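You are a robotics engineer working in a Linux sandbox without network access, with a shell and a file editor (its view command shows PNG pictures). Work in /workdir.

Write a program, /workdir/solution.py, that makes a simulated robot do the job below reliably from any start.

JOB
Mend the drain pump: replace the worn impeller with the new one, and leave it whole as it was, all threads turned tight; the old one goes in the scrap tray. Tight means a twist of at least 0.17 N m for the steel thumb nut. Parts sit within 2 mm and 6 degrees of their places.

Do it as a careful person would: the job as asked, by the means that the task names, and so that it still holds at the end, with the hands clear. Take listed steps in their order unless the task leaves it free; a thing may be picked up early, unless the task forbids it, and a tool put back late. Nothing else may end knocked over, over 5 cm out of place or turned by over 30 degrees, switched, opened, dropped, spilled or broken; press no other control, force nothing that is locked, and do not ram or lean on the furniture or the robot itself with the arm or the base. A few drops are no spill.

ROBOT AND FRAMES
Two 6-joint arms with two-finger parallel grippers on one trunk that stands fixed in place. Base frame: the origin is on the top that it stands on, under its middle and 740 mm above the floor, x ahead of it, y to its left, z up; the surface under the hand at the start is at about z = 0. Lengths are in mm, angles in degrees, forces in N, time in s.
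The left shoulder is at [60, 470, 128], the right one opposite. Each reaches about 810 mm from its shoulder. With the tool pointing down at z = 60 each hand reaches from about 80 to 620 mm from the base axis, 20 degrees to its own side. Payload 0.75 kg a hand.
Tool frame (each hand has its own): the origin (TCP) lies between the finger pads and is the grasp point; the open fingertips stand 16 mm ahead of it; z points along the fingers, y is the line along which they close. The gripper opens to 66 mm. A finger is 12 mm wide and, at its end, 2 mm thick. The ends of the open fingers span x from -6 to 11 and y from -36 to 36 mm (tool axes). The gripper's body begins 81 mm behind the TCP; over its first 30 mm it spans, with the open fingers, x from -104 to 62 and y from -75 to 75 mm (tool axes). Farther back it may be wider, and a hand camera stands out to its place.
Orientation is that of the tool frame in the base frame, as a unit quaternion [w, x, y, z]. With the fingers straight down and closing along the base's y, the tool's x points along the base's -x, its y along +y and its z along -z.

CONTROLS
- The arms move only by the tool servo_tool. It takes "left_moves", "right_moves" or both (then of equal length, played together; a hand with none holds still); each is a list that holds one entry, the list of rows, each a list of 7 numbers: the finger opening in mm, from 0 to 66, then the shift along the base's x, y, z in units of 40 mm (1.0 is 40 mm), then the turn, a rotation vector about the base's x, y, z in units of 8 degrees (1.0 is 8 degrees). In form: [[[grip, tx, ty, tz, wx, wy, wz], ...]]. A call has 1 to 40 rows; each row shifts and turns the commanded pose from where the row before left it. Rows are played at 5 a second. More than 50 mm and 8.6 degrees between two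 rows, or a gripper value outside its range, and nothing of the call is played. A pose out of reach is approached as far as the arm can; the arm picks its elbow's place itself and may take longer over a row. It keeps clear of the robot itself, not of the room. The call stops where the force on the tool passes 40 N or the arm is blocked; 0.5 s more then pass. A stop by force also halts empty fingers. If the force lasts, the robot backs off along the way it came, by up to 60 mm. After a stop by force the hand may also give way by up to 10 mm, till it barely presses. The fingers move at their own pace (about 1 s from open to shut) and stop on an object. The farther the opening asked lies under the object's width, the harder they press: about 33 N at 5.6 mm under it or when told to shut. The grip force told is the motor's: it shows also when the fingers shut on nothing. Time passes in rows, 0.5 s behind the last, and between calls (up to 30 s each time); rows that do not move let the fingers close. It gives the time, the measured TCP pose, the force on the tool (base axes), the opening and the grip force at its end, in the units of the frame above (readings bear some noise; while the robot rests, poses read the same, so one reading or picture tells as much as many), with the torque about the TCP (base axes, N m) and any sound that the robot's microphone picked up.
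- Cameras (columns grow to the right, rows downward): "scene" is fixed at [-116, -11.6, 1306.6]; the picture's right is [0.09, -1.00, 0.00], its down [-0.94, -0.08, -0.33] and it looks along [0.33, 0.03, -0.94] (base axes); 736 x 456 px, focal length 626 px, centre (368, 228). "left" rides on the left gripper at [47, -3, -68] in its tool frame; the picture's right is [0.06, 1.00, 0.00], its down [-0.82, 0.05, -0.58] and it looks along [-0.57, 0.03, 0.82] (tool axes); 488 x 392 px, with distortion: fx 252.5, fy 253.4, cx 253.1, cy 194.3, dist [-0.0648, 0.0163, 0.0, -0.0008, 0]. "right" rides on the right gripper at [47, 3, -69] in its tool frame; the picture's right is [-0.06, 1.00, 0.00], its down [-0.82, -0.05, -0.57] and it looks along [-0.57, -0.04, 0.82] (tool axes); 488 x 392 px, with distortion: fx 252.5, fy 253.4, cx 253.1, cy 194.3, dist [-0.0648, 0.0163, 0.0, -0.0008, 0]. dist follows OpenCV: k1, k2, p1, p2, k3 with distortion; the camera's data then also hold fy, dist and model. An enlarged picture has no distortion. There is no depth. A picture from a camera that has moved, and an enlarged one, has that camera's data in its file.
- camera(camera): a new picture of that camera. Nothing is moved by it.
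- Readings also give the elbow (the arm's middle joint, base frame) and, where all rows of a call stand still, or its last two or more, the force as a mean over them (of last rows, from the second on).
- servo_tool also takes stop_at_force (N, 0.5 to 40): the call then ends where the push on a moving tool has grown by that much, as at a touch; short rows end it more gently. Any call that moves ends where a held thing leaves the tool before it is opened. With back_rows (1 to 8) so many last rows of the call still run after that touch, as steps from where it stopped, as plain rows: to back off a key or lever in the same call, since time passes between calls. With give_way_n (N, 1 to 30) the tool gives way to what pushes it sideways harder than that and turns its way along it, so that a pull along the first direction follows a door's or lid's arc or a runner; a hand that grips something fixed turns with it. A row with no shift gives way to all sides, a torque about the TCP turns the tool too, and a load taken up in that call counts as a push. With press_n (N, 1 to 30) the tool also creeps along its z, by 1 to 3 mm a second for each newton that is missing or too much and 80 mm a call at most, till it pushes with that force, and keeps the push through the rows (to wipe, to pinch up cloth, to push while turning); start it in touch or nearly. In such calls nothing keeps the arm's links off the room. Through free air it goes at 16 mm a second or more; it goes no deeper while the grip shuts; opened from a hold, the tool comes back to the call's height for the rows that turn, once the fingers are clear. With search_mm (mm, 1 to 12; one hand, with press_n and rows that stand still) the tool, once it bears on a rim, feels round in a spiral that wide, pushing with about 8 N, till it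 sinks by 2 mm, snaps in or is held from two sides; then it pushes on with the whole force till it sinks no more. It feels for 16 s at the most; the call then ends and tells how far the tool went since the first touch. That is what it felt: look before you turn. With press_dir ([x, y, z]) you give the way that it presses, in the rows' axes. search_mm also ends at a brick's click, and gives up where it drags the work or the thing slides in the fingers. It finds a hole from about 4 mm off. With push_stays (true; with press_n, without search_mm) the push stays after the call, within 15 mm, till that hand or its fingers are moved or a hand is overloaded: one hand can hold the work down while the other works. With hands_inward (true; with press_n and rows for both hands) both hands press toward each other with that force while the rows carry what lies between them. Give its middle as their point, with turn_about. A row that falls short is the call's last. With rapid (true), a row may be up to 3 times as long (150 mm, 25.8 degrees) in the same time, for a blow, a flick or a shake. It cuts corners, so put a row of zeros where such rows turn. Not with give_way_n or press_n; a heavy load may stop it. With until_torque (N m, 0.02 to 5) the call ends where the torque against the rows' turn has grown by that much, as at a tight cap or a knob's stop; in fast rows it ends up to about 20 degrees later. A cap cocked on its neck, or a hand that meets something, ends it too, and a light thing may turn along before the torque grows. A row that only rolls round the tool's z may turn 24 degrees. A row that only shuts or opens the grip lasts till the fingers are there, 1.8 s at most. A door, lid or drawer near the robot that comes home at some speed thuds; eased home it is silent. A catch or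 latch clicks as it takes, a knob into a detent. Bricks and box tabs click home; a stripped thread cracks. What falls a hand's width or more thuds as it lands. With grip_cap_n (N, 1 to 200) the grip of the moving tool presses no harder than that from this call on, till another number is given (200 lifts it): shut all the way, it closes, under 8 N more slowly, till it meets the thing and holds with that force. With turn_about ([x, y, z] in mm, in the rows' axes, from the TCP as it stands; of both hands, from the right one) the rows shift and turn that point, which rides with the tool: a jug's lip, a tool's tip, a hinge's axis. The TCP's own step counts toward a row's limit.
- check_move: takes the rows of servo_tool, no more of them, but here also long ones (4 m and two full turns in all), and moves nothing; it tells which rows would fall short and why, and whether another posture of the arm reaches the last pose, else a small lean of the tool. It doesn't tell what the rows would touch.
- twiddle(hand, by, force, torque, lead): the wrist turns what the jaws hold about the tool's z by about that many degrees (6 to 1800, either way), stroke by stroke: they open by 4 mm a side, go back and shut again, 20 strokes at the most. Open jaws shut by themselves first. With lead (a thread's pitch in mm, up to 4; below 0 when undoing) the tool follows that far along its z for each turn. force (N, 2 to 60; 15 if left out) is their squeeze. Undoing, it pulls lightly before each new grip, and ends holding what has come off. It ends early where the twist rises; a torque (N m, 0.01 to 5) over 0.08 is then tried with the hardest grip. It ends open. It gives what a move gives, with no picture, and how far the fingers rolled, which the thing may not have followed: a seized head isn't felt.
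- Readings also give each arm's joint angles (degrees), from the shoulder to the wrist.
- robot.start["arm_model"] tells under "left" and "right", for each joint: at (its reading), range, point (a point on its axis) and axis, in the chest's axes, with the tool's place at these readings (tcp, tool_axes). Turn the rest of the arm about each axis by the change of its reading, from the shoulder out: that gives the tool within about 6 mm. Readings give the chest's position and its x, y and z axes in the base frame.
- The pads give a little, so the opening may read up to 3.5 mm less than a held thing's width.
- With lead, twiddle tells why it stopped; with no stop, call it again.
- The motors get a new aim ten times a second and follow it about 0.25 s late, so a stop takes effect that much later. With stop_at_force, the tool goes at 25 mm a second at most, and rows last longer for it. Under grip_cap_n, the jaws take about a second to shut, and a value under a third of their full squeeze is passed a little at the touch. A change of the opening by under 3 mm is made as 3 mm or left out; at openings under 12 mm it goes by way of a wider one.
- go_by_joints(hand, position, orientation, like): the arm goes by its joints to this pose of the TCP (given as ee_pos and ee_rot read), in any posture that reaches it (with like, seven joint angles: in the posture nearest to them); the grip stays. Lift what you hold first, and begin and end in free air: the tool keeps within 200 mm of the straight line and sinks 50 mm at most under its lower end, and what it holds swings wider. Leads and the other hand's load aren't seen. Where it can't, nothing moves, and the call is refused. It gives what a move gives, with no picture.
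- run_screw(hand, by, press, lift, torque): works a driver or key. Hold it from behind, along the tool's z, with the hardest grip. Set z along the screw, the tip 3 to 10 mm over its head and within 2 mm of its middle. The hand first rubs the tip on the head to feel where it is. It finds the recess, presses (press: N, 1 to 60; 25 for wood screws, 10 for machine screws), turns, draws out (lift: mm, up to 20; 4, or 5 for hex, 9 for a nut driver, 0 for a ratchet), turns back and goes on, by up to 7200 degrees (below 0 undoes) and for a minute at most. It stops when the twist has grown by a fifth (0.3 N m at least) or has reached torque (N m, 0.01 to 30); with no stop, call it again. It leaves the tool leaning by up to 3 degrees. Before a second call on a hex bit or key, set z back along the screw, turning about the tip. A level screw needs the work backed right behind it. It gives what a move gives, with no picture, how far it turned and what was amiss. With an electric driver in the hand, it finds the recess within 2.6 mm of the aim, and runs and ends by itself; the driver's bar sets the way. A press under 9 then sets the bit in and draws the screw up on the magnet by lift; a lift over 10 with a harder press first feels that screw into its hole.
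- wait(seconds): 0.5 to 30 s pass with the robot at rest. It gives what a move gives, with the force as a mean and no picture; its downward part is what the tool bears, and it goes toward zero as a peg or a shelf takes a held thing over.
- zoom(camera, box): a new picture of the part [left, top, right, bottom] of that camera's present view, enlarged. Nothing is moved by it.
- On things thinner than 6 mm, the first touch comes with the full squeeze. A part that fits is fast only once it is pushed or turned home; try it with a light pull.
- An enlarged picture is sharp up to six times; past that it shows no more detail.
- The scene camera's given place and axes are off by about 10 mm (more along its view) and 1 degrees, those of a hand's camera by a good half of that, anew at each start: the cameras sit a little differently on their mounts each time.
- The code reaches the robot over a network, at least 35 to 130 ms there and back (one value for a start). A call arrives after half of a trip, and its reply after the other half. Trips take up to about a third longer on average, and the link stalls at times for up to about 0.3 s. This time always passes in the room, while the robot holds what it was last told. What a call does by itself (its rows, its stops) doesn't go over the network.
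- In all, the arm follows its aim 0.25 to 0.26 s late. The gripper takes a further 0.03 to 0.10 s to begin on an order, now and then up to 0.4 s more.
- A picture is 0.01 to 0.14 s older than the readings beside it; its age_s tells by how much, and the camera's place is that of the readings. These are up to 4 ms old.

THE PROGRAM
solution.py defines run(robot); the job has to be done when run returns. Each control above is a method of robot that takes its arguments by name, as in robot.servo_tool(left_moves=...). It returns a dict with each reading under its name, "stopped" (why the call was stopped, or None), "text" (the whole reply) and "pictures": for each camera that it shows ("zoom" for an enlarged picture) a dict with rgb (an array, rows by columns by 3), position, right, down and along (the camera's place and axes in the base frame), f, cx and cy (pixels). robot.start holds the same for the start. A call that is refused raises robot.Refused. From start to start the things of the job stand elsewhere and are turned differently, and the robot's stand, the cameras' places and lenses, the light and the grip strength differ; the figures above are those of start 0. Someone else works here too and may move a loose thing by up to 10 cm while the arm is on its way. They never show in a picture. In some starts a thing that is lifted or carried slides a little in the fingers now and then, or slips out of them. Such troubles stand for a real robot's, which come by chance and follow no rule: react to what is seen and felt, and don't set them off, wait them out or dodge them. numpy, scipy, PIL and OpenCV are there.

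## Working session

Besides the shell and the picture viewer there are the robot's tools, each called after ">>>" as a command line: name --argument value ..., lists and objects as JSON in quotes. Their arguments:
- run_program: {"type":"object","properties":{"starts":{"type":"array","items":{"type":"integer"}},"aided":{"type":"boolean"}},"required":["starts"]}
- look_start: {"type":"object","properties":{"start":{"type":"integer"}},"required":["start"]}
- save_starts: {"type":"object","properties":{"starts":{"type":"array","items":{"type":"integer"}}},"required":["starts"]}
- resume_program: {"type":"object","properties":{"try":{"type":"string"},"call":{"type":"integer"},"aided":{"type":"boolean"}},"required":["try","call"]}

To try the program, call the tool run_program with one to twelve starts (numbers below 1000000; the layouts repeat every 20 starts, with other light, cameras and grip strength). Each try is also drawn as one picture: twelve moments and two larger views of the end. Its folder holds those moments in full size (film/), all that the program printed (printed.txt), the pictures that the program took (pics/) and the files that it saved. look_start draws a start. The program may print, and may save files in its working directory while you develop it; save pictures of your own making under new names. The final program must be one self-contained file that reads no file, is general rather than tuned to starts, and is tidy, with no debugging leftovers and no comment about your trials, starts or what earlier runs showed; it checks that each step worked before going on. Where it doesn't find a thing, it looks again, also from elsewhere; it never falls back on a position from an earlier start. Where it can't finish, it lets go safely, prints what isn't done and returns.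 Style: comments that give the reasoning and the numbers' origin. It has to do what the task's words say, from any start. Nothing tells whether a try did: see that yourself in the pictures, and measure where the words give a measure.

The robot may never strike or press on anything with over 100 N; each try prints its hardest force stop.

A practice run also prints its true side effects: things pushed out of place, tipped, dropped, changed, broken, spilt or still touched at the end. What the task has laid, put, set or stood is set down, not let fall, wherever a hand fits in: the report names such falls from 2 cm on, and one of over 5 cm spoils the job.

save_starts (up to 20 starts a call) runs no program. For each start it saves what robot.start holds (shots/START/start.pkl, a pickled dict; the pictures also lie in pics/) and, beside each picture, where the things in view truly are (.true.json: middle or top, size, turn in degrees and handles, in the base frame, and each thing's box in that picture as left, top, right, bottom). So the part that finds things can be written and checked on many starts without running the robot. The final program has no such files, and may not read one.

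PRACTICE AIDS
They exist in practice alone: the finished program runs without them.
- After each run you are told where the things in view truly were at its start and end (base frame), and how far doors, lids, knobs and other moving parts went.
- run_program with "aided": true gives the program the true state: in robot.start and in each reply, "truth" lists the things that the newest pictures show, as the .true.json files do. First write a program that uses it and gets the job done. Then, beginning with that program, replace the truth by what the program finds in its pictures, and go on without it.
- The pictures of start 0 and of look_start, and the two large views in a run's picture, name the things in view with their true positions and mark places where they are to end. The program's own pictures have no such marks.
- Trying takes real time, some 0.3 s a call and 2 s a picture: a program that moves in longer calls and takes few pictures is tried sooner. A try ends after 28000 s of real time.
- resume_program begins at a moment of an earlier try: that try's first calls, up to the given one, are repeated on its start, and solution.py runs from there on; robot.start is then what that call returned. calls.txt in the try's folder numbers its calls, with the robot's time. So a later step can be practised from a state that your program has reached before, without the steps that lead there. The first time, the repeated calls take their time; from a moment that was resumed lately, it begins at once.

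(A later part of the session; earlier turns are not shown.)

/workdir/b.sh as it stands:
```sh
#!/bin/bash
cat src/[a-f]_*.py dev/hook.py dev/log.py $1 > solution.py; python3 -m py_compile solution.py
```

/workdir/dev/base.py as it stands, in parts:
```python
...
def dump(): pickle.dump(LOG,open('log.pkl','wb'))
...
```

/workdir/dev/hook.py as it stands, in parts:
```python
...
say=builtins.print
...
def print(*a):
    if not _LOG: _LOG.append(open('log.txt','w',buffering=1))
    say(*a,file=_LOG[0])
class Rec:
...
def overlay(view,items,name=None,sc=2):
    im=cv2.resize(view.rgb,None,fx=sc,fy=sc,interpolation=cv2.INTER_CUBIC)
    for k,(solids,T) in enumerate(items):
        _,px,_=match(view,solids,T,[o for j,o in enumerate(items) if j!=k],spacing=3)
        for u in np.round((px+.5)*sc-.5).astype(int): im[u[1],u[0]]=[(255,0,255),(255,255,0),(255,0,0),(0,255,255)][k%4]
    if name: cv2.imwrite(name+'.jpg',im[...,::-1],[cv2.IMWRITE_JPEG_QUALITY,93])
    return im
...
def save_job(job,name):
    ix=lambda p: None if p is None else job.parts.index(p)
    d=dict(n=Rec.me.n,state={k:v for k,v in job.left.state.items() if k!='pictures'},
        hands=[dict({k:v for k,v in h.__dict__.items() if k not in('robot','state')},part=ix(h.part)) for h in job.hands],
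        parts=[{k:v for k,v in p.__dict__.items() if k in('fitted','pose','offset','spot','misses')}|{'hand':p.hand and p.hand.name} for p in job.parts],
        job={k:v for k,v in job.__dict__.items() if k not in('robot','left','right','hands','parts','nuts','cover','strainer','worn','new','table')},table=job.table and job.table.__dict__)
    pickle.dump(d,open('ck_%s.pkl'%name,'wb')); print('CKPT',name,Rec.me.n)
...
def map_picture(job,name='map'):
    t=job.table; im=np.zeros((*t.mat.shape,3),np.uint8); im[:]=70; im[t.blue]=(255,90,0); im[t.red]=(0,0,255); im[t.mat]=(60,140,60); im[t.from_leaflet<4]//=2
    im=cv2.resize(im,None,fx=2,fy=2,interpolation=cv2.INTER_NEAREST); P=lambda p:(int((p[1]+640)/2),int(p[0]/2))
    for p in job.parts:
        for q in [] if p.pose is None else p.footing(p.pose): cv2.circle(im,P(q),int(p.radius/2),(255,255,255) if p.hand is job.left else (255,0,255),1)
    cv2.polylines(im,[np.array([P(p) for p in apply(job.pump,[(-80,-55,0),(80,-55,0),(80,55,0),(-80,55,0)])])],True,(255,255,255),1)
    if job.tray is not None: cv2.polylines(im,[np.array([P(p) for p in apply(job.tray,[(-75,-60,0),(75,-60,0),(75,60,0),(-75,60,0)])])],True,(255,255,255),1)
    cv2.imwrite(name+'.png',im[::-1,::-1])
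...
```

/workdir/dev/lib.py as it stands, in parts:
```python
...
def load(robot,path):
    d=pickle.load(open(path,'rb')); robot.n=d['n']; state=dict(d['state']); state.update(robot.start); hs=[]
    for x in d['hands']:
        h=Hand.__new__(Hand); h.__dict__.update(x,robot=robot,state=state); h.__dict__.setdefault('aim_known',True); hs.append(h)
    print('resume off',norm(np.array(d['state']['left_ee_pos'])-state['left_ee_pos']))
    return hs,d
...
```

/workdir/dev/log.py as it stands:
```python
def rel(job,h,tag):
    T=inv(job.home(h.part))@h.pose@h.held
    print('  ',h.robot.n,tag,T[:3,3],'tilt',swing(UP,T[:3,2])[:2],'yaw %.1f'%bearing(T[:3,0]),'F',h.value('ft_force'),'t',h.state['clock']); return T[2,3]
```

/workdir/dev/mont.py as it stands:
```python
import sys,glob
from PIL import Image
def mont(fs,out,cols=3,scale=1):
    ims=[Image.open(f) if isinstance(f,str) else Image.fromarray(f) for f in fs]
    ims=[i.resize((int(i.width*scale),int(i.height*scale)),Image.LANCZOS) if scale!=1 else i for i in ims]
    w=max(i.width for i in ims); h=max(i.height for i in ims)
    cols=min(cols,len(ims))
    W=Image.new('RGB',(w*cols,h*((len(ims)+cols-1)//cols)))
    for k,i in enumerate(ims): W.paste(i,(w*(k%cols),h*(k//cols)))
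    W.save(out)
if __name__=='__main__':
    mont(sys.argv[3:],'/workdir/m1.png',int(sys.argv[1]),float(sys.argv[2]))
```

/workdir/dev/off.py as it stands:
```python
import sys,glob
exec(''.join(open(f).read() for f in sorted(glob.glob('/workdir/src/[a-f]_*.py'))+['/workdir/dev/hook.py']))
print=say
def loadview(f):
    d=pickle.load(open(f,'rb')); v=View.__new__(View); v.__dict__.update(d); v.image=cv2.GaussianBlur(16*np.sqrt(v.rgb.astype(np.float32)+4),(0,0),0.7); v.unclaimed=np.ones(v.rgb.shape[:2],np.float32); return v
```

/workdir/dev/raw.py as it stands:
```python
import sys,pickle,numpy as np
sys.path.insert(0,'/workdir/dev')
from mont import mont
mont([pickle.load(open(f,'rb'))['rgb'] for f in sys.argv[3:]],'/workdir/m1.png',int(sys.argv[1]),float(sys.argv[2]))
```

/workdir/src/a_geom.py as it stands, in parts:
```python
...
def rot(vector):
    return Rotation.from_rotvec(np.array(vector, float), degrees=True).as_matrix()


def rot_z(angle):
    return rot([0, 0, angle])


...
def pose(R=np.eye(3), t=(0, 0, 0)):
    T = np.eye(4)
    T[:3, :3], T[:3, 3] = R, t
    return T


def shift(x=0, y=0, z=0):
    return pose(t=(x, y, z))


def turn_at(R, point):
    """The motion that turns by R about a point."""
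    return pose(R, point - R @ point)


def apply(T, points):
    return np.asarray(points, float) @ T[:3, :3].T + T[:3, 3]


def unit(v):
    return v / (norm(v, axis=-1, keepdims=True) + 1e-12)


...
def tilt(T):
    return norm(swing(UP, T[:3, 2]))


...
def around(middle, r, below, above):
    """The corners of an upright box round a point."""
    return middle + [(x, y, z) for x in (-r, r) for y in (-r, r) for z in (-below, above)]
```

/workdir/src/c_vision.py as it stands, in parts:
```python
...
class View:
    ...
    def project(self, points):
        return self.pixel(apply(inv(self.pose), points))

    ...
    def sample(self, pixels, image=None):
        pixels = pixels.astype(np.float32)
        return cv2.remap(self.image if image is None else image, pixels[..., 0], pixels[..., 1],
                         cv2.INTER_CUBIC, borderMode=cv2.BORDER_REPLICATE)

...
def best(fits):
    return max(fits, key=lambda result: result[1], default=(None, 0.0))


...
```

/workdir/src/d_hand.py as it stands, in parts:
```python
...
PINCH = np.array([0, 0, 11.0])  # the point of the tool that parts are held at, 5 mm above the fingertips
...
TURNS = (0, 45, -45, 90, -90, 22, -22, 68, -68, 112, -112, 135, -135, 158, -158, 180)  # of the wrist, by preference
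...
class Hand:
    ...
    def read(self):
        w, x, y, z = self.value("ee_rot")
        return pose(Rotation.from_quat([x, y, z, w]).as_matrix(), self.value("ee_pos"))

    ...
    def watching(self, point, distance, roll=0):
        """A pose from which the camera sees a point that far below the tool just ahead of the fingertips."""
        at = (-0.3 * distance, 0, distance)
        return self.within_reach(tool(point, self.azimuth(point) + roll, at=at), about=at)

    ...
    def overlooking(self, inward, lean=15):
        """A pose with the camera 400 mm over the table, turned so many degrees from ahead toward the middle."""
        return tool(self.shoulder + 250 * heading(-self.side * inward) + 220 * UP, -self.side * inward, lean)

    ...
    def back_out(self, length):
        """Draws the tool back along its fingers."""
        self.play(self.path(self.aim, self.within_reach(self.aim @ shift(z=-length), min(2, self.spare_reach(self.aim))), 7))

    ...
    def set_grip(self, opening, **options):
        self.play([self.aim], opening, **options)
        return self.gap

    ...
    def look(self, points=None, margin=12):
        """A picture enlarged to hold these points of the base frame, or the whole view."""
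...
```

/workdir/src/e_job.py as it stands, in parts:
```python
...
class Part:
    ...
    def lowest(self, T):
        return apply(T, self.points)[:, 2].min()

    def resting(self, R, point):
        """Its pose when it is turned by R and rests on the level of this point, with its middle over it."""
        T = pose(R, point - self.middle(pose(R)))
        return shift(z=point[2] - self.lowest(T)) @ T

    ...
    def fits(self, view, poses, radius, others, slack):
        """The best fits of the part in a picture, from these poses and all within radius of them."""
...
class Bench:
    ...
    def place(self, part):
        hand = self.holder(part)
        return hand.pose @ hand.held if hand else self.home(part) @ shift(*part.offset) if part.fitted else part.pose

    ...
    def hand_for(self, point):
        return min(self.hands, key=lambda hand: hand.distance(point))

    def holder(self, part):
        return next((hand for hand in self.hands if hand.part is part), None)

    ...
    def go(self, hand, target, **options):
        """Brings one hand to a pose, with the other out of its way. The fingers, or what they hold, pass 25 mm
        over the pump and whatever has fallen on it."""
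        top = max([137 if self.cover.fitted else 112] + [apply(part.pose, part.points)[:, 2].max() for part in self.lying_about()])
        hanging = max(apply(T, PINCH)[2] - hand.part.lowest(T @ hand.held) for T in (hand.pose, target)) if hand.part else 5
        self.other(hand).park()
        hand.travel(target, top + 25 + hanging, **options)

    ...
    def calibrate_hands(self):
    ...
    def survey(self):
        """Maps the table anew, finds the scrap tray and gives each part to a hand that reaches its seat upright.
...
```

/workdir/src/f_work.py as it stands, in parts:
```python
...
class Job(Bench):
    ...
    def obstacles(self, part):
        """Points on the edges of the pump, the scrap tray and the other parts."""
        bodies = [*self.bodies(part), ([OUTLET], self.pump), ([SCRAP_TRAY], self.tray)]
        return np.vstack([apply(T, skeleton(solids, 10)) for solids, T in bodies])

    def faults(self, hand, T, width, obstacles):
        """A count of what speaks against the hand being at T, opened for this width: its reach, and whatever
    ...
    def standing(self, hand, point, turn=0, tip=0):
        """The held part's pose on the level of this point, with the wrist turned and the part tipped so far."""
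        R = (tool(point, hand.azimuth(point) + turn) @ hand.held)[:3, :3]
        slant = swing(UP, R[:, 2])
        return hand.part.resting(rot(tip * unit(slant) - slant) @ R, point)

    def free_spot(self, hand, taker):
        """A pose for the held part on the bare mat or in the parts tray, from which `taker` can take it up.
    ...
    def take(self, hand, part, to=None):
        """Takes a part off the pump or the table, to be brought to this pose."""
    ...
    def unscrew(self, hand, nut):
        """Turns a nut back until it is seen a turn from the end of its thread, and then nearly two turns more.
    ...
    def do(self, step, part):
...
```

```bash
cd /workdir && ls runs/033_start9/v | grep -i 'seek\|held\|loose' | grep pkl | tr '\n' ' ' | cut -c1-900; echo;  ls runs/033_start12/v | grep -i 'seek\|held\|loose' | grep pkl | tr '\n' ' ' | cut -c1-1200
```

```text
0045_seek.pkl 0047_seek.pkl 0049_loose.pkl 0052_loose.pkl 0057_held.pkl 0076_seek.pkl 0078_seek.pkl 0080_loose.pkl 0096_seek.pkl 0098_seek.pkl 0100_loose.pkl 0116_seek.pkl 0118_seek.pkl 0120_loose.pkl 0136_seek.pkl 0138_seek.pkl 0140_loose.pkl 0156_seek.pkl 0158_seek.pkl 0160_loose.pkl 0176_seek.pkl 0178_seek.pkl 0180_loose.pkl 

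0045_seek.pkl 0047_seek.pkl 0049_seek.pkl 0051_seek.pkl 0053_seek.pkl 0055_seek.pkl 0057_loose.pkl 0059_loose.pkl 0063_held.pkl 0082_seek.pkl 0084_seek.pkl 0086_loose.pkl 0090_loose.pkl 0094_held.pkl 0096_held.pkl 0102_loose.pkl 0104_loose.pkl 0106_loose.pkl 0110_held.pkl 0112_held.pkl 0117_loose.pkl 0119_loose.pkl 0121_loose.pkl 0125_held.pkl 0144_seek.pkl 0146_seek.pkl 0148_loose.pkl 0151_loose.pkl 0167_seek.pkl 0169_seek.pkl 0171_loose.pkl 0175_loose.pkl 0191_seek.pkl 0193_seek.pkl 0195_loose.pkl 0197_loose.pkl 0207_held.pkl 0210_held.pkl 0217_seek.pkl 0219_loose.pkl 0224_loose.pkl 0230_held.pkl 0232_held.pkl 0237_loose.pkl 0293_held.pkl 0314_seek.pkl 0316_seek.pkl 0319_loose.pkl 0323_loose.pkl 0333_held.pkl 0335_held.pkl 0341_seek.pkl 0344_loose.pkl 0348_loose.pkl 0358_held.pkl 0360_held.pkl 0366_loose.pkl 0368_loose.pkl 0373_loose.pkl 0379_held.pkl 0381_held.pkl 0387_loose.pkl 0389_loose.pkl 0393_loose.pkl 0399_held.pkl 0420_seek.pkl 0422_seek.pkl 0424_loose.pkl 0428_loose.pkl 0438_held.pkl 0440_held.pkl 0448_loose.pkl 0450_loose.pkl 0455_loose.pkl 0461_held.pkl 0463_held.pkl 0471_loose.pkl 0473_loose.pkl 0479_loose.pkl 0489_held.pkl 0510_seek.pkl 0512_seek.pkl 0514_loose.pkl 
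```

```bash
cd /workdir/runs; python3 /workdir/dev/raw.py 4 0.8 033_start9/v/0078_seek.pkl 033_start9/v/0098_seek.pkl 033_start9/v/0100_loose.pkl 033_start9/v/0047_seek.pkl 033_start13/v/0109_seek.pkl 033_start13/v/0154_held.pkl 033_start12/v/0084_seek.pkl 033_start12/v/0193_seek.pkl
```

```text
(no output)
```

View /workdir/m1.png

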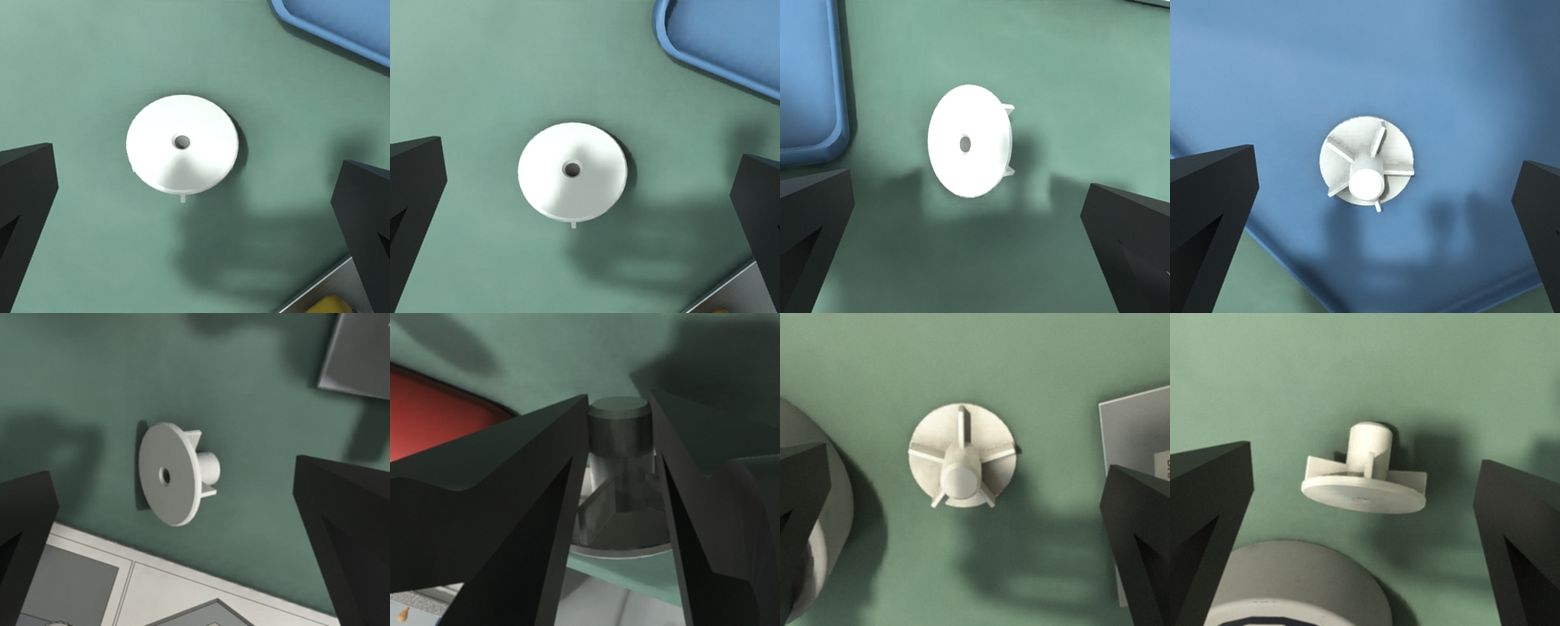

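```bash
cd /workdir && cat > dev/collect.py <<'E'
def truth_of(robot, part, near):
    key = {'thumb nut': 'nut', 'cover': 'cover', 'strainer': 'strainer', 'worn impeller': 'worn', 'new impeller': 'new'}[part.name]
    c = [t for t in robot.truth or [] if key in t['name'] and 'centre' in t and t['centre'][2] < 60]
    return min(c, key=lambda t: norm(np.array(t['centre'][:2]) - near[:2]), default=None)
def fling(job, part, rng):
    hand = job.holder(part); spot = job.free_spot(hand, hand)
    for _ in range(300):
        T, angle = shift(z=rng.uniform(70, 130)) @ job.standing(hand, spot[:3, 3], rng.choice(TURNS)) @ inv(hand.held), rng.uniform(40, 85)
        T = turn_at(rot(T[:3, 1] * rng.choice([-1, 1]) * angle), apply(T, PINCH)) @ T
        if not job.faults(hand, T, hand.width, job.obstacles(part)): break
    job.go(hand, T); near = job.place(part)[:3, 3]; hand.part = None
    hand.set_grip(66); hand.set_grip(60); hand.back_out(30); job.left.robot.wait(seconds=2)
    robot = hand.robot; t = None
    for st in (hand.watching(near * [1, 1, 0], 230), hand.overlooking(15), hand.overlooking(65)):
        job.go(hand, st); hand.look(); t = truth_of(robot, part, near)
        if t: break
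    if not t: print('LOST', part.name); return
    c = np.array(t['centre'], float); k = job.parts.index(part); hand = job.hand_for(c)
    print('FELL', part.name, angle, near, t)
    part.pose = part.resting(np.eye(3), c * [1, 1, 0])
    if hand.distance(c) > 680: return
    for distance, roll in ((230, 0), (100, 0), (100, -70), (100, 70)):
        for extra_d in (0, 30, 60, 90):
            T = hand.watching(c, distance + extra_d, roll)
            if job.faults(hand, T, 66, job.obstacles(part)) % 1000 == 0: break
        job.go(hand, T)
        view = hand.look(around(c * [1, 1, 0], (30 if distance > 200 else 15) + part.radius + part.ears, 0, 2 * part.radius))
        d = {a: v for a, v in view.__dict__.items() if a not in ('image', 'unclaimed')}
        d.update(k=k, truth=truth_of(robot, part, c) or t, pump=job.pump, fitted=[p.fitted for p in job.parts], hand=hand.name, distance=distance + extra_d, roll=roll)
        os.makedirs('f', exist_ok=True); pickle.dump(d, open('f/%d_%d_%d.pkl' % (k, distance, roll), 'wb'))
@guarded
def run(robot):
    seed = int(abs(robot.start['left_ee_pos'][0]) * 1000); rng = np.random.default_rng(seed)
    robot = Rec(robot); job = Job(robot); t0 = time.time()
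    try:
        job.calibrate_hands(); job.survey(); map_picture(job); job.do(job.find_spare, job.new); save_job(job, '0')
        def step(part):
            if part.fitted and part in job.nuts and part.rise < 5: job.unscrew(part.hand, part)
            job.take(part.hand if part.fitted else job.hand_for(part.pose[:3, 3]), part)
            fling(job, part, rng)
        for part in (job.new, *job.nuts, job.cover, job.strainer, job.worn): job.do(step, part)
        say('DONE')
    except Trouble as e: say('TROUBLE', e, robot.n); print('TROUBLE', e)
    print('real', time.time() - t0)
E
./b.sh dev/collect.py
```

```text
(no output)
```

>>> run_program --starts '[6,8,14,2,4,16,17,19]' --aided true

```text
start 6: the program ran to its end; ended at 555 s after 329 calls; force stops 0; side effects: none; picture: runs/034_start6/film.png
truly, at the start (base frame, mm): pump motor middle [322.0, 83.0, 56.0], turned -99.0 degrees; new impeller middle [366.0, 278.0, 18.0], turned -88.0 degrees; lint strainer middle [319.0, 84.0, 95.0], turned -99.0 degrees; pump cover middle [319.0, 84.0, 113.0], turned -99.0 degrees; steel thumb nut middle [328.0, 143.0, 103.0], turned -99.0 degrees; steel thumb nut middle [309.0, 25.0, 103.0], turned -99.0 degrees; scrap tray top [321.0, -227.0, 4.0], turned -63.0 degrees; scrap tray middle [321.0, -227.0, 18.0], turned -63.0 degrees; pump leaflet middle [595.0, -46.0, 133.0], turned -96.0 degrees; pump parts tray middle [354.0, 338.0, 8.0], turned -88.0 degrees
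truly, at the end (base frame, mm): pump motor middle [319.0, 83.0, 56.0], turned -99.0 degrees; new impeller middle [455.0, -222.0, 14.0], turned 18.0 degrees; lint strainer middle [468.0, -99.0, 13.0], turned 164.0 degrees; pump cover middle [-4.0, 193.0, 24.0], turned -63.0 degrees; steel thumb nut middle [418.0, 188.0, 10.0], turned 93.0 degrees; steel thumb nut middle [220.0, 178.0, 9.0], turned -155.0 degrees; worn impeller middle [449.0, 33.0, 14.0], turned 83.0 degrees; scrap tray top [321.0, -227.0, 4.0], turned -63.0 degrees; pump leaflet middle [595.0, -46.0, 133.0], turned -96.0 degrees; scrap tray middle [321.0, -227.0, 18.0], turned -63.0 degrees; pump parts tray middle [354.0, 338.0, 8.0], turned -88.0 degrees
DONE

start 8: the program ran to its end; ended at 504 s after 326 calls; force stops 0; side effects: worn impeller was dropped, not set down; picture: runs/034_start8/film.png
truly, at the start (base frame, mm): pump motor middle [249.0, 21.0, 56.0], turned -123.0 degrees; new impeller middle [339.0, 292.0, 18.0], turned -80.0 degrees; lint strainer middle [246.0, 23.0, 95.0], turned -123.0 degrees; pump cover middle [246.0, 23.0, 113.0], turned -123.0 degrees; steel thumb nut middle [278.0, 73.0, 103.0], turned -123.0 degrees; steel thumb nut middle [214.0, -28.0, 103.0], turned -123.0 degrees; scrap tray top [308.0, -229.0, 4.0], turned -67.0 degrees; scrap tray middle [308.0, -229.0, 18.0], turned -67.0 degrees; pump leaflet middle [540.0, -78.0, 133.0], turned -100.0 degrees; pump parts tray middle [320.0, 349.0, 8.0], turned -80.0 degrees
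truly, at the end (base frame, mm): 
DONE

start 14: the program ran to its end; ended at 552 s after 348 calls; force stops 0; side effects: worn impeller was dropped, not set down; picture: runs/034_start14/film.png
truly, at the start (base frame, mm): pump motor middle [235.0, 12.0, 56.0], turned -157.0 degrees; new impeller middle [368.0, 311.0, 18.0], turned -81.0 degrees; lint strainer middle [234.0, 15.0, 95.0], turned -157.0 degrees; pump cover middle [234.0, 15.0, 113.0], turned -157.0 degrees; steel thumb nut middle [289.0, 39.0, 103.0], turned -157.0 degrees; steel thumb nut middle [179.0, -8.0, 103.0], turned -157.0 degrees; scrap tray top [417.0, -258.0, 4.0], turned -72.0 degrees; scrap tray middle [417.0, -258.0, 18.0], turned -72.0 degrees; pump leaflet middle [610.0, 50.0, 133.0], turned -90.0 degrees; pump parts tray middle [348.0, 368.0, 8.0], turned -81.0 degrees
truly, at the end (base frame, mm): 
DONE

start 2: the program ran to its end; ended at 504 s after 318 calls; force stops 0; side effects: none; picture: runs/034_start2/film.png
truly, at the start (base frame, mm): pump motor middle [370.0, 9.0, 56.0], turned -125.0 degrees; new impeller middle [357.0, 299.0, 18.0], turned -83.0 degrees; lint strainer middle [367.0, 11.0, 95.0], turned -125.0 degrees; pump cover middle [367.0, 11.0, 113.0], turned -125.0 degrees; steel thumb nut middle [402.0, 60.0, 103.0], turned -125.0 degrees; steel thumb nut middle [333.0, -38.0, 103.0], turned -125.0 degrees; scrap tray top [418.0, -198.0, 4.0], turned -92.0 degrees; scrap tray middle [418.0, -198.0, 18.0], turned -92.0 degrees; pump leaflet middle [605.0, 37.0, 133.0], turned -91.0 degrees; pump parts tray middle [339.0, 358.0, 8.0], turned -83.0 degrees
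truly, at the end (base frame, mm): 
DONE

start 4: the program ran to its end; ended at 537 s after 322 calls; force stops 0; side effects: worn impeller was dropped, not set down; picture: runs/034_start4/film.png
truly, at the start (base frame, mm): pump motor middle [338.0, -33.0, 56.0], turned -42.0 degrees; new impeller middle [345.0, 230.0, 18.0], turned -70.0 degrees; lint strainer middle [336.0, -35.0, 95.0], turned -42.0 degrees; pump cover middle [336.0, -35.0, 113.0], turned -42.0 degrees; steel thumb nut middle [291.0, 5.0, 103.0], turned -42.0 degrees; steel thumb nut middle [381.0, -75.0, 103.0], turned -42.0 degrees; scrap tray top [373.0, -282.0, 4.0], turned -75.0 degrees; scrap tray middle [373.0, -282.0, 18.0], turned -75.0 degrees; pump parts tray middle [315.0, 283.0, 8.0], turned -70.0 degrees; pump leaflet middle [612.0, -52.0, 133.0], turned -89.0 degrees
truly, at the end (base frame, mm): 
DONE

start 16: the program ran to its end; ended at 568 s after 343 calls; force stops 0; side effects: worn impeller was dropped, not set down; picture: runs/034_start16/film.png
truly, at the start (base frame, mm): pump motor middle [338.0, 15.0, 56.0], turned -45.0 degrees; new impeller middle [353.0, 335.0, 18.0], turned -86.0 degrees; lint strainer middle [335.0, 12.0, 95.0], turned -45.0 degrees; pump cover middle [335.0, 12.0, 113.0], turned -45.0 degrees; steel thumb nut middle [293.0, 54.0, 103.0], turned -45.0 degrees; steel thumb nut middle [377.0, -30.0, 103.0], turned -45.0 degrees; scrap tray top [364.0, -203.0, 4.0], turned -81.0 degrees; scrap tray middle [364.0, -203.0, 18.0], turned -81.0 degrees; pump leaflet middle [587.0, 14.0, 133.0], turned -91.0 degrees; pump parts tray middle [339.0, 394.0, 8.0], turned -86.0 degrees
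truly, at the end (base frame, mm): 
DONE

start 17: the program ran to its end; ended at 530 s after 317 calls; force stops 0; side effects: worn impeller was dropped, not set down; picture: runs/034_start17/film.png
truly, at the start (base frame, mm): pump motor middle [375.0, 42.0, 56.0], turned -79.0 degrees; new impeller middle [310.0, 300.0, 18.0], turned -96.0 degrees; lint strainer middle [371.0, 42.0, 95.0], turned -79.0 degrees; pump cover middle [371.0, 42.0, 113.0], turned -79.0 degrees; steel thumb nut middle [360.0, 100.0, 103.0], turned -79.0 degrees; steel thumb nut middle [383.0, -17.0, 103.0], turned -79.0 degrees; scrap tray top [331.0, -180.0, 4.0], turned -99.0 degrees; scrap tray middle [331.0, -180.0, 18.0], turned -99.0 degrees; pump parts tray middle [306.0, 360.0, 8.0], turned -96.0 degrees; pump leaflet middle [601.0, 17.0, 133.0], turned -85.0 degrees
truly, at the end (base frame, mm): pump motor middle [374.0, 41.0, 56.0], turned -79.0 degrees; new impeller middle [404.0, 142.0, 18.0], turned -165.0 degrees; lint strainer middle [119.0, 126.0, 13.0], turned -11.0 degrees; pump cover middle [318.0, 166.0, 23.0], turned 145.0 degrees; steel thumb nut middle [361.0, 161.0, 10.0], turned -45.0 degrees; steel thumb nut middle [168.0, -140.0, 9.0], turned -136.0 degrees; worn impeller middle [380.0, 261.0, 18.0], turned -125.0 degrees; scrap tray top [331.0, -180.0, 4.0], turned -99.0 degrees; pump parts tray middle [306.0, 360.0, 8.0], turned -96.0 degrees; pump leaflet middle [601.0, 17.0, 133.0], turned -85.0 degrees; scrap tray middle [331.0, -180.0, 18.0], turned -99.0 degrees
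DONE

start 19: the program ran to its end; ended at 522 s after 313 calls; force stops 0; side effects: worn impeller was dropped, not set down; picture: runs/034_start19/film.png
truly, at the start (base frame, mm): pump motor middle [280.0, 58.0, 56.0], turned -164.0 degrees; new impeller middle [320.0, 310.0, 18.0], turned -90.0 degrees; lint strainer middle [279.0, 61.0, 95.0], turned -164.0 degrees; pump cover middle [279.0, 61.0, 113.0], turned -164.0 degrees; steel thumb nut middle [337.0, 77.0, 103.0], turned -164.0 degrees; steel thumb nut middle [221.0, 45.0, 103.0], turned -164.0 degrees; scrap tray top [306.0, -288.0, 4.0], turned -107.0 degrees; scrap tray middle [306.0, -288.0, 18.0], turned -107.0 degrees; pump leaflet middle [609.0, -47.0, 133.0], turned -88.0 degrees; pump parts tray middle [310.0, 370.0, 8.0], turned -90.0 degrees
truly, at the end (base frame, mm): pump motor middle [280.0, 60.0, 56.0], turned -163.0 degrees; new impeller middle [132.0, -14.0, 14.0], turned -50.0 degrees; lint strainer middle [578.0, 169.0, 15.0], turned -92.0 degrees; pump cover middle [466.0, 108.0, 24.0], turned -91.0 degrees; steel thumb nut middle [349.0, 211.0, 10.0], turned -123.0 degrees; steel thumb nut middle [235.0, 134.0, 9.0], turned -132.0 degrees; worn impeller middle [525.0, 194.0, 14.0], turned -17.0 degrees; scrap tray top [306.0, -288.0, 4.0], turned -107.0 degrees; pump leaflet middle [610.0, -47.0, 133.0], turned -88.0 degrees; pump parts tray middle [310.0, 370.0, 8.0], turned -90.0 degrees; scrap tray middle [306.0, -288.0, 18.0], turned -107.0 degrees
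DONE
```

```bash
cd /workdir; grep -H 'FELL\|LOST\|MISHAP' runs/034*/log.txt | sed "s/runs.034_//; s/.log.txt//; s/{'name.*'centre'/ /; s/'size.*'yaw'/yaw/" | cut -c1-190 | sed 's/  */ /g' | awk '{printf "%s\n", $0}' | sed 's/\([0-9]\.[0-9]\)[0-9]*/\1/g' | cut -c1-130
```

```text
start14:FELL new impeller 68.2 [208.5 123.2 99.0] : [47.0, 88.0, 14.0], yaw: -110.0, 'tilt': 0, 'foot_top_z': [0.0, 28.0]}
start14:FELL thumb nut 40.9 [214.1 126.0 97.2] : [261.0, 145.0, 9.0], yaw: 174.0, 'tilt': 180, 'foot_top_z': [0.0, 17.0]}
start14:FELL thumb nut 57.3 [182.8 143.5 138.8 ] : [261.0, 145.0, 9.0], yaw: 174.0, 'tilt': 180, 'foot_top_z': [0.0, 17.0]}
start14:LOST cover
start14:LOST strainer
start14:LOST worn impeller
start16:FELL new impeller 62.3 [359.4 116.7 111.1 ] : [317.0, 73.0, 20.0], yaw: 113.0, 'tilt': 128, 'foot_top_z': [-14.0, 54.0]}
start16:FELL thumb nut 40.8 [369.6 150.1 112.6] : [279.0, 201.0, 12.0], yaw: 115.0, 'tilt': 90, 'foot_top_z': [-4.0, 28.0]}
start16:FELL thumb nut 65.6 [ 228.1 -128.7 147.1] : [177.0, -120.0, 9.0], yaw: 144.0, 'tilt': 180, 'foot_top_z': [0.0, 17.0]}
start16:FELL cover 43.8 [412.2 108.6 116.1] : [416.0, 82.0, 24.0], yaw: 115.0, 'tilt': 0, 'foot_top_z': [0.0, 48.0]}
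start16:LOST strainer
start16:LOST worn impeller
start17:FELL new impeller 51.3 [290.8 148.2 124.6] : [404.0, 142.0, 18.0], yaw: -165.0, 'tilt': 11, 'foot_top_z': [0.0, 36.0]}
start17:FELL thumb nut 45.4 [297.5 151.6 89.9] : [361.0, 161.0, 10.0], yaw: -45.0, 'tilt': 50, 'foot_top_z': [-7.0, 28.0]}
start17:FELL thumb nut 57.6 [ 213.6 -142.9 125.9] : [168.0, -140.0, 9.0], yaw: -136.0, 'tilt': 180, 'foot_top_z': [0.0, 17.0]}
start17:FELL cover 46.3 [285.3 119.8 130.9] : [318.0, 166.0, 23.0], yaw: 145.0, 'tilt': 109, 'foot_top_z': [-32.0, 79.0]}
start17:FELL strainer 71.3 [143.9 133.9 142.7] : [119.0, 126.0, 13.0], yaw: -11.0, 'tilt': 0, 'foot_top_z': [0.0, 25.0]}
start17:FELL worn impeller 45.6 [493.9 285.7 132.4] : [380.0, 261.0, 18.0], yaw: -125.0, 'tilt': 0, 'foot_top_z': [4.0, 32.0]}
start19:FELL new impeller 74.8 [209.2 151.5 126.9] : [132.0, -14.0, 14.0], yaw: -50.0, 'tilt': 0, 'foot_top_z': [0.0, 28.0]}
start19:FELL thumb nut 47.8 [279.8 169.8 130.3] : [349.0, 211.0, 10.0], yaw: -123.0, 'tilt': 50, 'foot_top_z': [-7.0, 28.0]}
start19:FELL thumb nut 75.9 [264.8 167.6 118.2 ] : [235.0, 134.0, 9.0], yaw: -132.0, 'tilt': 180, 'foot_top_z': [0.0, 17.0]}
start19:FELL cover 44.3 [451.5 80.3 110.4] : [466.0, 108.0, 24.0], yaw: -91.0, 'tilt': 0, 'foot_top_z': [0.0, 48.0]}
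start19:FELL strainer 41.2 [519.2 248.0 111.8] : [578.0, 169.0, 15.0], yaw: -92.0, 'tilt': 173, 'foot_top_z': [-2.0, 31.0]}
start19:FELL worn impeller 47.1 [512.0 247.3 113.6] : [525.0, 194.0, 14.0], yaw: -17.0, 'tilt': 128, 'foot_top_z': [-17.0, 45.0]}
start2:FELL new impeller 68.7 [323.1 119.0 109.0] : [444.0, 44.0, 20.0], yaw: -30.0, 'tilt': 0, 'foot_top_z': [6.0, 34.0]}
start2:LOST thumb nut
start2:LOST thumb nut
start2:LOST cover
start2:LOST strainer
start2:LOST worn impeller
start4:FELL new impeller 40.9 [379.4 90.5 123.0] : [404.0, 89.0, 14.0], yaw: 65.0, 'tilt': 128, 'foot_top_z': [-13.0, 41.0]}
start4:FELL thumb nut 48.3 [ 277.0 -136.5 136.1] : [246.0, -96.0, 10.0], yaw: 77.0, 'tilt': 50, 'foot_top_z': [-7.0, 28.0]}
start4:FELL thumb nut 59.4 [ 307.4 -164.8 101.7] : [246.0, -96.0, 10.0], yaw: 77.0, 'tilt': 50, 'foot_top_z': [-7.0, 28.0]}
start4:LOST cover
start4:LOST strainer
start4:LOST worn impeller
start6:FELL new impeller 67.7 [424.9 96.2 132.4 ] : [455.0, -222.0, 14.0], yaw: 18.0, 'tilt': 131, 'foot_top_z': [-19.0, 48.0]}
start6:FELL thumb nut 42.3 [429.0 105.7 122.9] : [418.0, 188.0, 10.0], yaw: 93.0, 'tilt': 50, 'foot_top_z': [-7.0, 28.0]}
start6:FELL thumb nut 49.8 [204.8 134.4 130.8] : [220.0, 178.0, 9.0], yaw: -155.0, 'tilt': 180, 'foot_top_z': [0.0, 17.0]}
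start6:FELL cover 48.2 [ 13.1 168.1 111.0] : [-4.0, 193.0, 24.0], yaw: -63.0, 'tilt': 0, 'foot_top_z': [0.0, 48.0]}
start6:FELL strainer 50.8 [431.0 49.3 123.3] : [468.0, -99.0, 13.0], yaw: 164.0, 'tilt': 180, 'foot_top_z': [0.0, 25.0]}
start6:FELL worn impeller 48.0 [433.7 49.1 93.8 ] : [449.0, 33.0, 14.0], yaw: 83.0, 'tilt': 0, 'foot_top_z': [0.0, 28.0]}
start8:FELL new impeller 53.9 [196.5 134.0 126.9] : [184.0, 119.0, 14.0], yaw: -61.0, 'tilt': 128, 'foot_top_z': [-20.0, 48.0]}
start8:FELL thumb nut 69.3 [359.0 90.7 136.8] : [348.0, 90.0, 10.0], yaw: -36.0, 'tilt': 50, 'foot_top_z': [-7.0, 28.0]}
start8:FELL thumb nut 40.7 [422.7 112.7 102.2] : [348.0, 90.0, 10.0], yaw: -36.0, 'tilt': 50, 'foot_top_z': [-7.0, 28.0]}
start8:LOST cover
start8:LOST strainer
start8:LOST worn impeller
```

```bash
cd /workdir && ls runs/034_start2 runs/034_start2/film; tail -5 runs/034_start2/calls.txt | cut -c1-200; grep -n 'TRUE\|spot\|thud' runs/034_start2/log.txt | cut -c1-200 | sed 's/  */ /g' | head -20
```

```text
runs/034_start2:
calls.txt
ck_0.pkl
f
film
film.png
log.txt
map.png
pics
printed.txt
solution.py
v

runs/034_start2/film:
00_0s.png
01_22s.png
02_55s.png
03_81s.png
04_109s.png
05_144s.png
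06_170s.png
07_212s.png
08_264s.png
09_328s.png
10_412s.png
11_504s.png
314 499.0 s camera
315 501.6 s servo_tool
316 501.7 s camera
317 504.2 s servo_tool
318 504.3 s camera
20:42 TRUE new 357 299 18 -83 0 | strainer 367 11 95 -125 0 | cover 367 11 113 -125 0 | nut 402 60 103 -125 0 | nut 333 -38 103 -125 0
22:45 TRUE new 357 299 18 -83 0 | strainer 367 11 95 -125 0 | cover 367 11 113 -125 0 | nut 402 60 103 -125 0 | nut 333 -38 103 -125 0
24:47 TRUE new 357 299 18 -83 0 | strainer 367 11 95 -125 0 | cover 367 11 113 -125 0 | nut 402 60 103 -125 0 | nut 333 -38 103 -125 0
33:60 TRUE new 352 302 35 -83 1 | strainer 367 11 95 -125 0 | cover 367 11 113 -125 0 | nut 402 60 103 -125 0 | nut 333 -38 103 -125 0
34:60 90 spot [304. 112. 0.] 0 25 0.26 89.76
35: [62 servo_tool] heard: thud
76:137 TRUE new 442 50 20 -28 0 | strainer 366 15 95 -123 0 | cover 366 15 113 -123 0 | nut 398 66 142 3 0 | nut 334 -36 103 -123 0
77:137 219 spot [304. 112. 0.] 0 25 0.61 89.35
78: [139 servo_tool] heard: thud
119:221 TRUE new 442 50 20 -28 0 | strainer 366 15 95 -123 0 | cover 366 15 113 -123 0 | nut 302 112 91 -62 43 | nut 334 -36 103 -123 0
120:221 350 spot [ 288. -112. 0.] 0 25 0.43 89.62
121: [223 servo_tool] heard: thud
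131:246 TRUE new 442 50 20 -28 0 | strainer 366 15 95 -123 0 | cover 366 15 113 -123 0 | nut 302 112 91 -62 43 | nut 334 -36 103 -123 0
132:246 390 spot [288. 112. 0.] 0 25 0.22 0.03
133: [248 servo_tool] heard: thud
143:274 TRUE new 442 50 20 -28 0 | strainer 366 15 95 -123 0 | cover 366 15 113 -123 0 | nut 302 112 91 -62 43 | nut 334 -36 103 -123 0
144:274 430 spot [288. 112. 0.] 0 25 1.2 -43.91
158:307 TRUE new 442 50 20 -28 0 | strainer 366 15 95 -123 0 | cover 366 15 113 -123 0 | nut 302 112 91 -62 43 | nut 334 -36 103 -123 0
159:307 482 spot [304. 112. 0.] 0 25 0.48 -44.75
```

View /workdir/runs/034_start2/film.png

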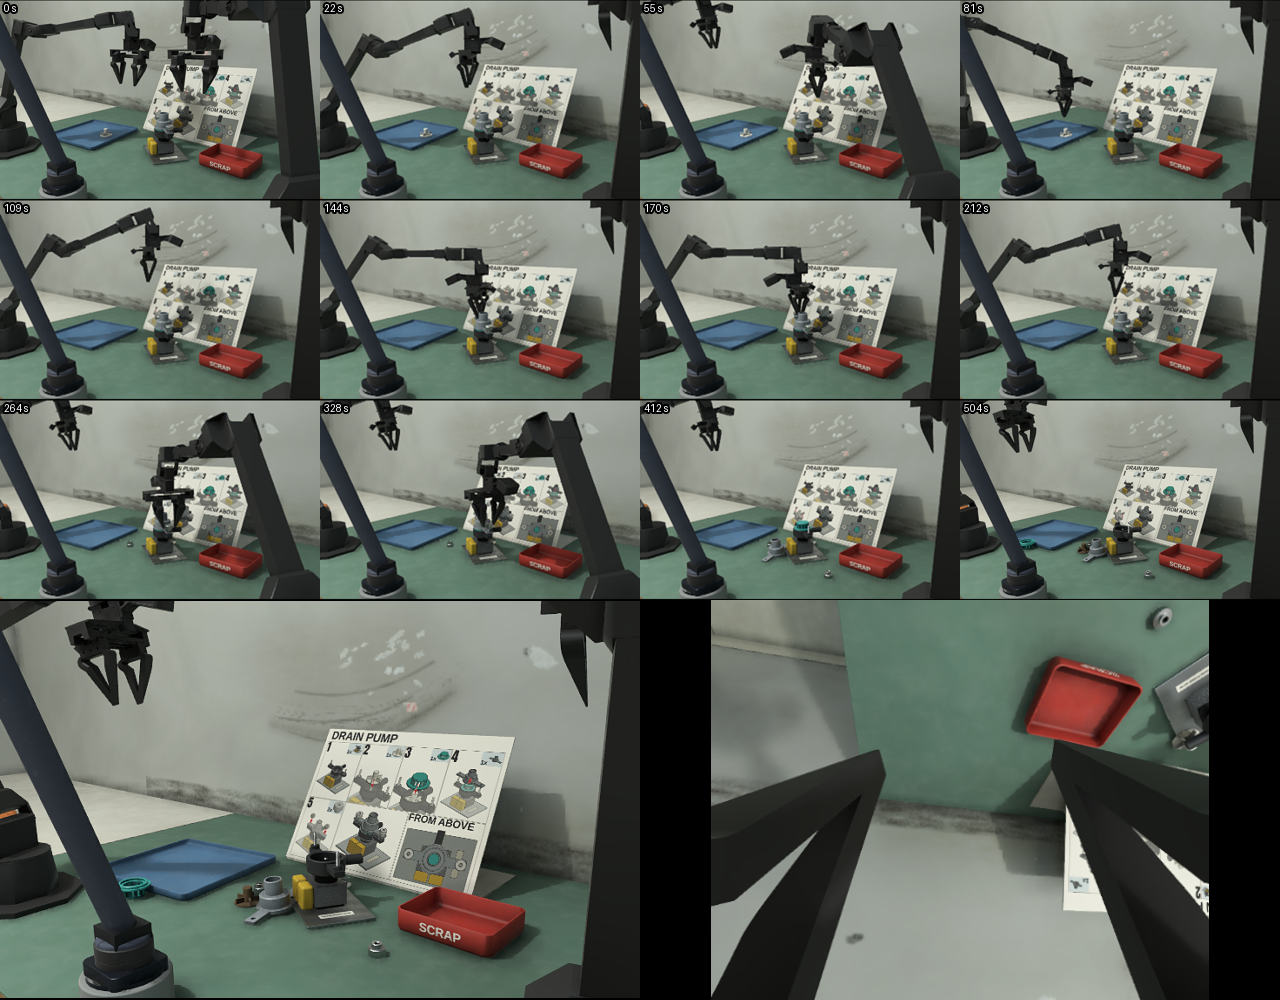

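```bash
cd /workdir/runs; python3 /workdir/dev/raw.py 4 0.8 034_start17/f/2_100_{0,-70,70}.pkl 034_start19/f/3_100_0.pkl 034_start6/f/3_100_{0,70}.pkl 034_start17/f/0_100_{0,-70,70}.pkl 034_start16/f/0_100_{0,-70,70}.pkl
```

```text
(no output)
```

View /workdir/m1.png

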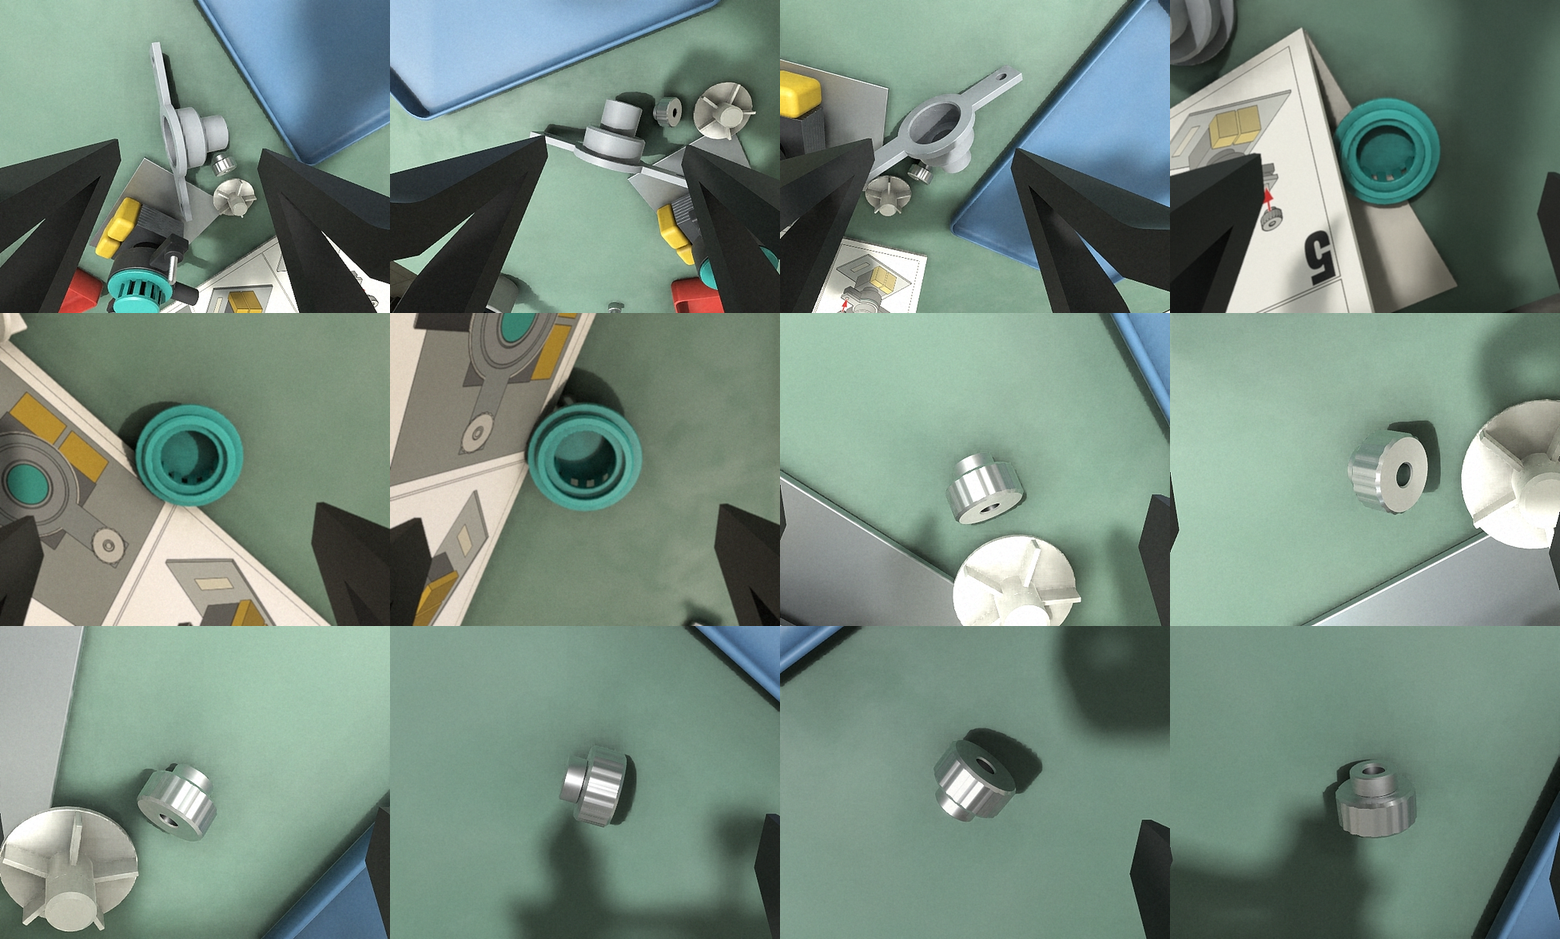

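```bash
cd /workdir && cat > dev/u1.py <<'E'
exec(open('/workdir/dev/off.py').read())
def mkparts():
    class R: pass
    r=R(); r.start=pickle.load(open('/workdir/shots/0/start.pkl','rb')); return Job(r)
job=mkparts()
def poses_for(v,tips):
    part=job.parts[v.k]; c=np.array(v.truth['centre'],float)*[1,1,0]; out=[]
    for tip in tips:
        poses=[part.resting(rot_z(y)@rot([tip,0,0]),c) for y in range(0,360,20 if tip%180 else 360)]
        out+=part.fits(v,poses,15,[],(8,8,3,8,8,10))
    return best(out)
def scan(vs,Ts,rs,zs):
    acc=np.zeros((len(zs),len(rs))); a=np.linspace(0,2*np.pi,90,endpoint=False)
    for v,T in zip(vs,Ts):
        for i,z in enumerate(zs):
            P=np.stack([np.outer(rs,np.cos(a)),np.outer(rs,np.sin(a)),np.full((len(rs),90),z)],-1)
            px=v.project(apply(T,P)); t=unit(np.roll(px,-1,1)-np.roll(px,1,1)); n=t[...,::-1]*[-1,1]
            g=norm(v.sample(px+.7*n)-v.sample(px-.7*n),axis=2); acc[i]+=(g/(g+8)).mean(1)
    return acc/len(vs)
if __name__=='__main__':
  ims=[]
  for name,files,tip,rs,zs in (('nut',glob.glob('runs/034_start1[4679]/f/1_100_*')+glob.glob('runs/034_start6/f/1_100_*'),180,np.arange(2,14,.1),np.arange(-3,20,.2)),
     ('strainer',glob.glob('runs/034_start6/f/3_100_*')+glob.glob('runs/034_start19/f/3_100_*'),180,np.arange(13,33,.15),np.arange(-3,27,.25)),
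     ('cover',glob.glob('runs/034_start17/f/2_100_70*'),109,np.arange(13,33,.15),np.arange(-6,24,.25))):
    vs=[loadview(f) for f in files]; fs=[poses_for(v,[tip]) for v in vs]
    print(name,[(round(s,2),round(tilt(T)),round(job.parts[v.k].lowest(T),1)) if T is not None else None for v,(T,s) in zip(vs,fs)])
    ok=[k for k,(T,s) in enumerate(fs) if T is not None]
    acc=scan([vs[k] for k in ok],[fs[k][0] for k in ok],rs,zs)
    from scipy.ndimage import maximum_filter
    pk=np.argwhere((acc==maximum_filter(acc,7))&(acc>0.3)); print(sorted([(round(acc[i,j],2),round(rs[j],1),round(zs[i],1)) for i,j in pk],reverse=True)[:14])
    ims.append(cv2.resize(cv2.applyColorMap((acc/acc.max()*255).astype(np.uint8),cv2.COLORMAP_JET),(488,392)))
    ims.append(overlay(vs[ok[0]],[(job.parts[vs[0].k].solids,fs[ok[0]][0])],sc=1)[...,::-1])
  cv2.imwrite('m1.png',np.vstack([np.hstack(ims[0::2]),np.hstack(ims[1::2])]))
E
python3 dev/u1.py 2>&1 | sed 's/np.float64//g'
```

```text
nut [(0.82, 178, (-1.3)), (0.83, 177, (-0.6)), (0.77, 178, (0.3)), (0.79, 177, (0.3)), (0.83, 179, (-1.3)), (0.89, 178, (-0.6)), (0.87, 177, (0.1)), (0.82, 179, (-1.6)), (0.87, 178, (-1.2)), (0.82, 178, (-1.1)), (0.8, 178, (-0.8)), (0.81, 178, (-0.8)), (0.88, 178, (-1.0)), (0.79, 177, (-0.8)), (0.81, 177, (0.4))]
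[((0.88), (3.5), (1.2)), ((0.8), (11.1), (5.4)), ((0.79), (4.2), (-0.2)), ((0.72), (2.8), (3.4)), ((0.69), (6.6), (0.0)), ((0.66), (11.8), (7.0)), ((0.65), (7.1), (0.0)), ((0.54), (6.4), (7.0)), ((0.54), (5.2), (4.8)), ((0.53), (4.3), (6.8)), ((0.52), (7.3), (-1.8)), ((0.52), (7.0), (5.4)), ((0.51), (5.5), (9.2)), ((0.49), (2.0), (11.6))]
strainer [(0.86, 179, (-1.4)), (0.87, 177, (-1.8)), (0.86, 179, (-0.7)), (0.82, 172, (-3.0)), (0.82, 173, (-3.0)), None]
[((0.81), (16.3), (4.0)), ((0.76), (29.8), (4.0)), ((0.72), (20.8), (-0.5)), ((0.65), (24.7), (0.8)), ((0.65), (19.8), (-3.0)), ((0.62), (20.2), (2.0)), ((0.62), (17.8), (8.5)), ((0.6), (18.1), (-3.0)), ((0.58), (29.1), (9.2)), ((0.58), (27.1), (17.0)), ((0.58), (23.8), (7.2)), ((0.58), (23.4), (9.2)), ((0.55), (26.8), (-3.0)), ((0.54), (25.0), (24.0))]
cover [(0.93, 109, (-0.2))]
[((0.87), (21.0), (1.2)), ((0.75), (22.2), (0.0)), ((0.61), (31.0), (0.5)), ((0.58), (13.2), (-5.8)), ((0.57), (30.4), (7.0)), ((0.56), (19.0), (-2.2)), ((0.55), (25.8), (22.2)), ((0.55), (17.8), (-1.2)), ((0.55), (16.5), (-3.8)), ((0.54), (15.4), (-4.5)), ((0.53), (24.7), (23.8)), ((0.53), (13.6), (22.5)), ((0.51), (26.7), (5.0)), ((0.51), (16.2), (14.5))]
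```

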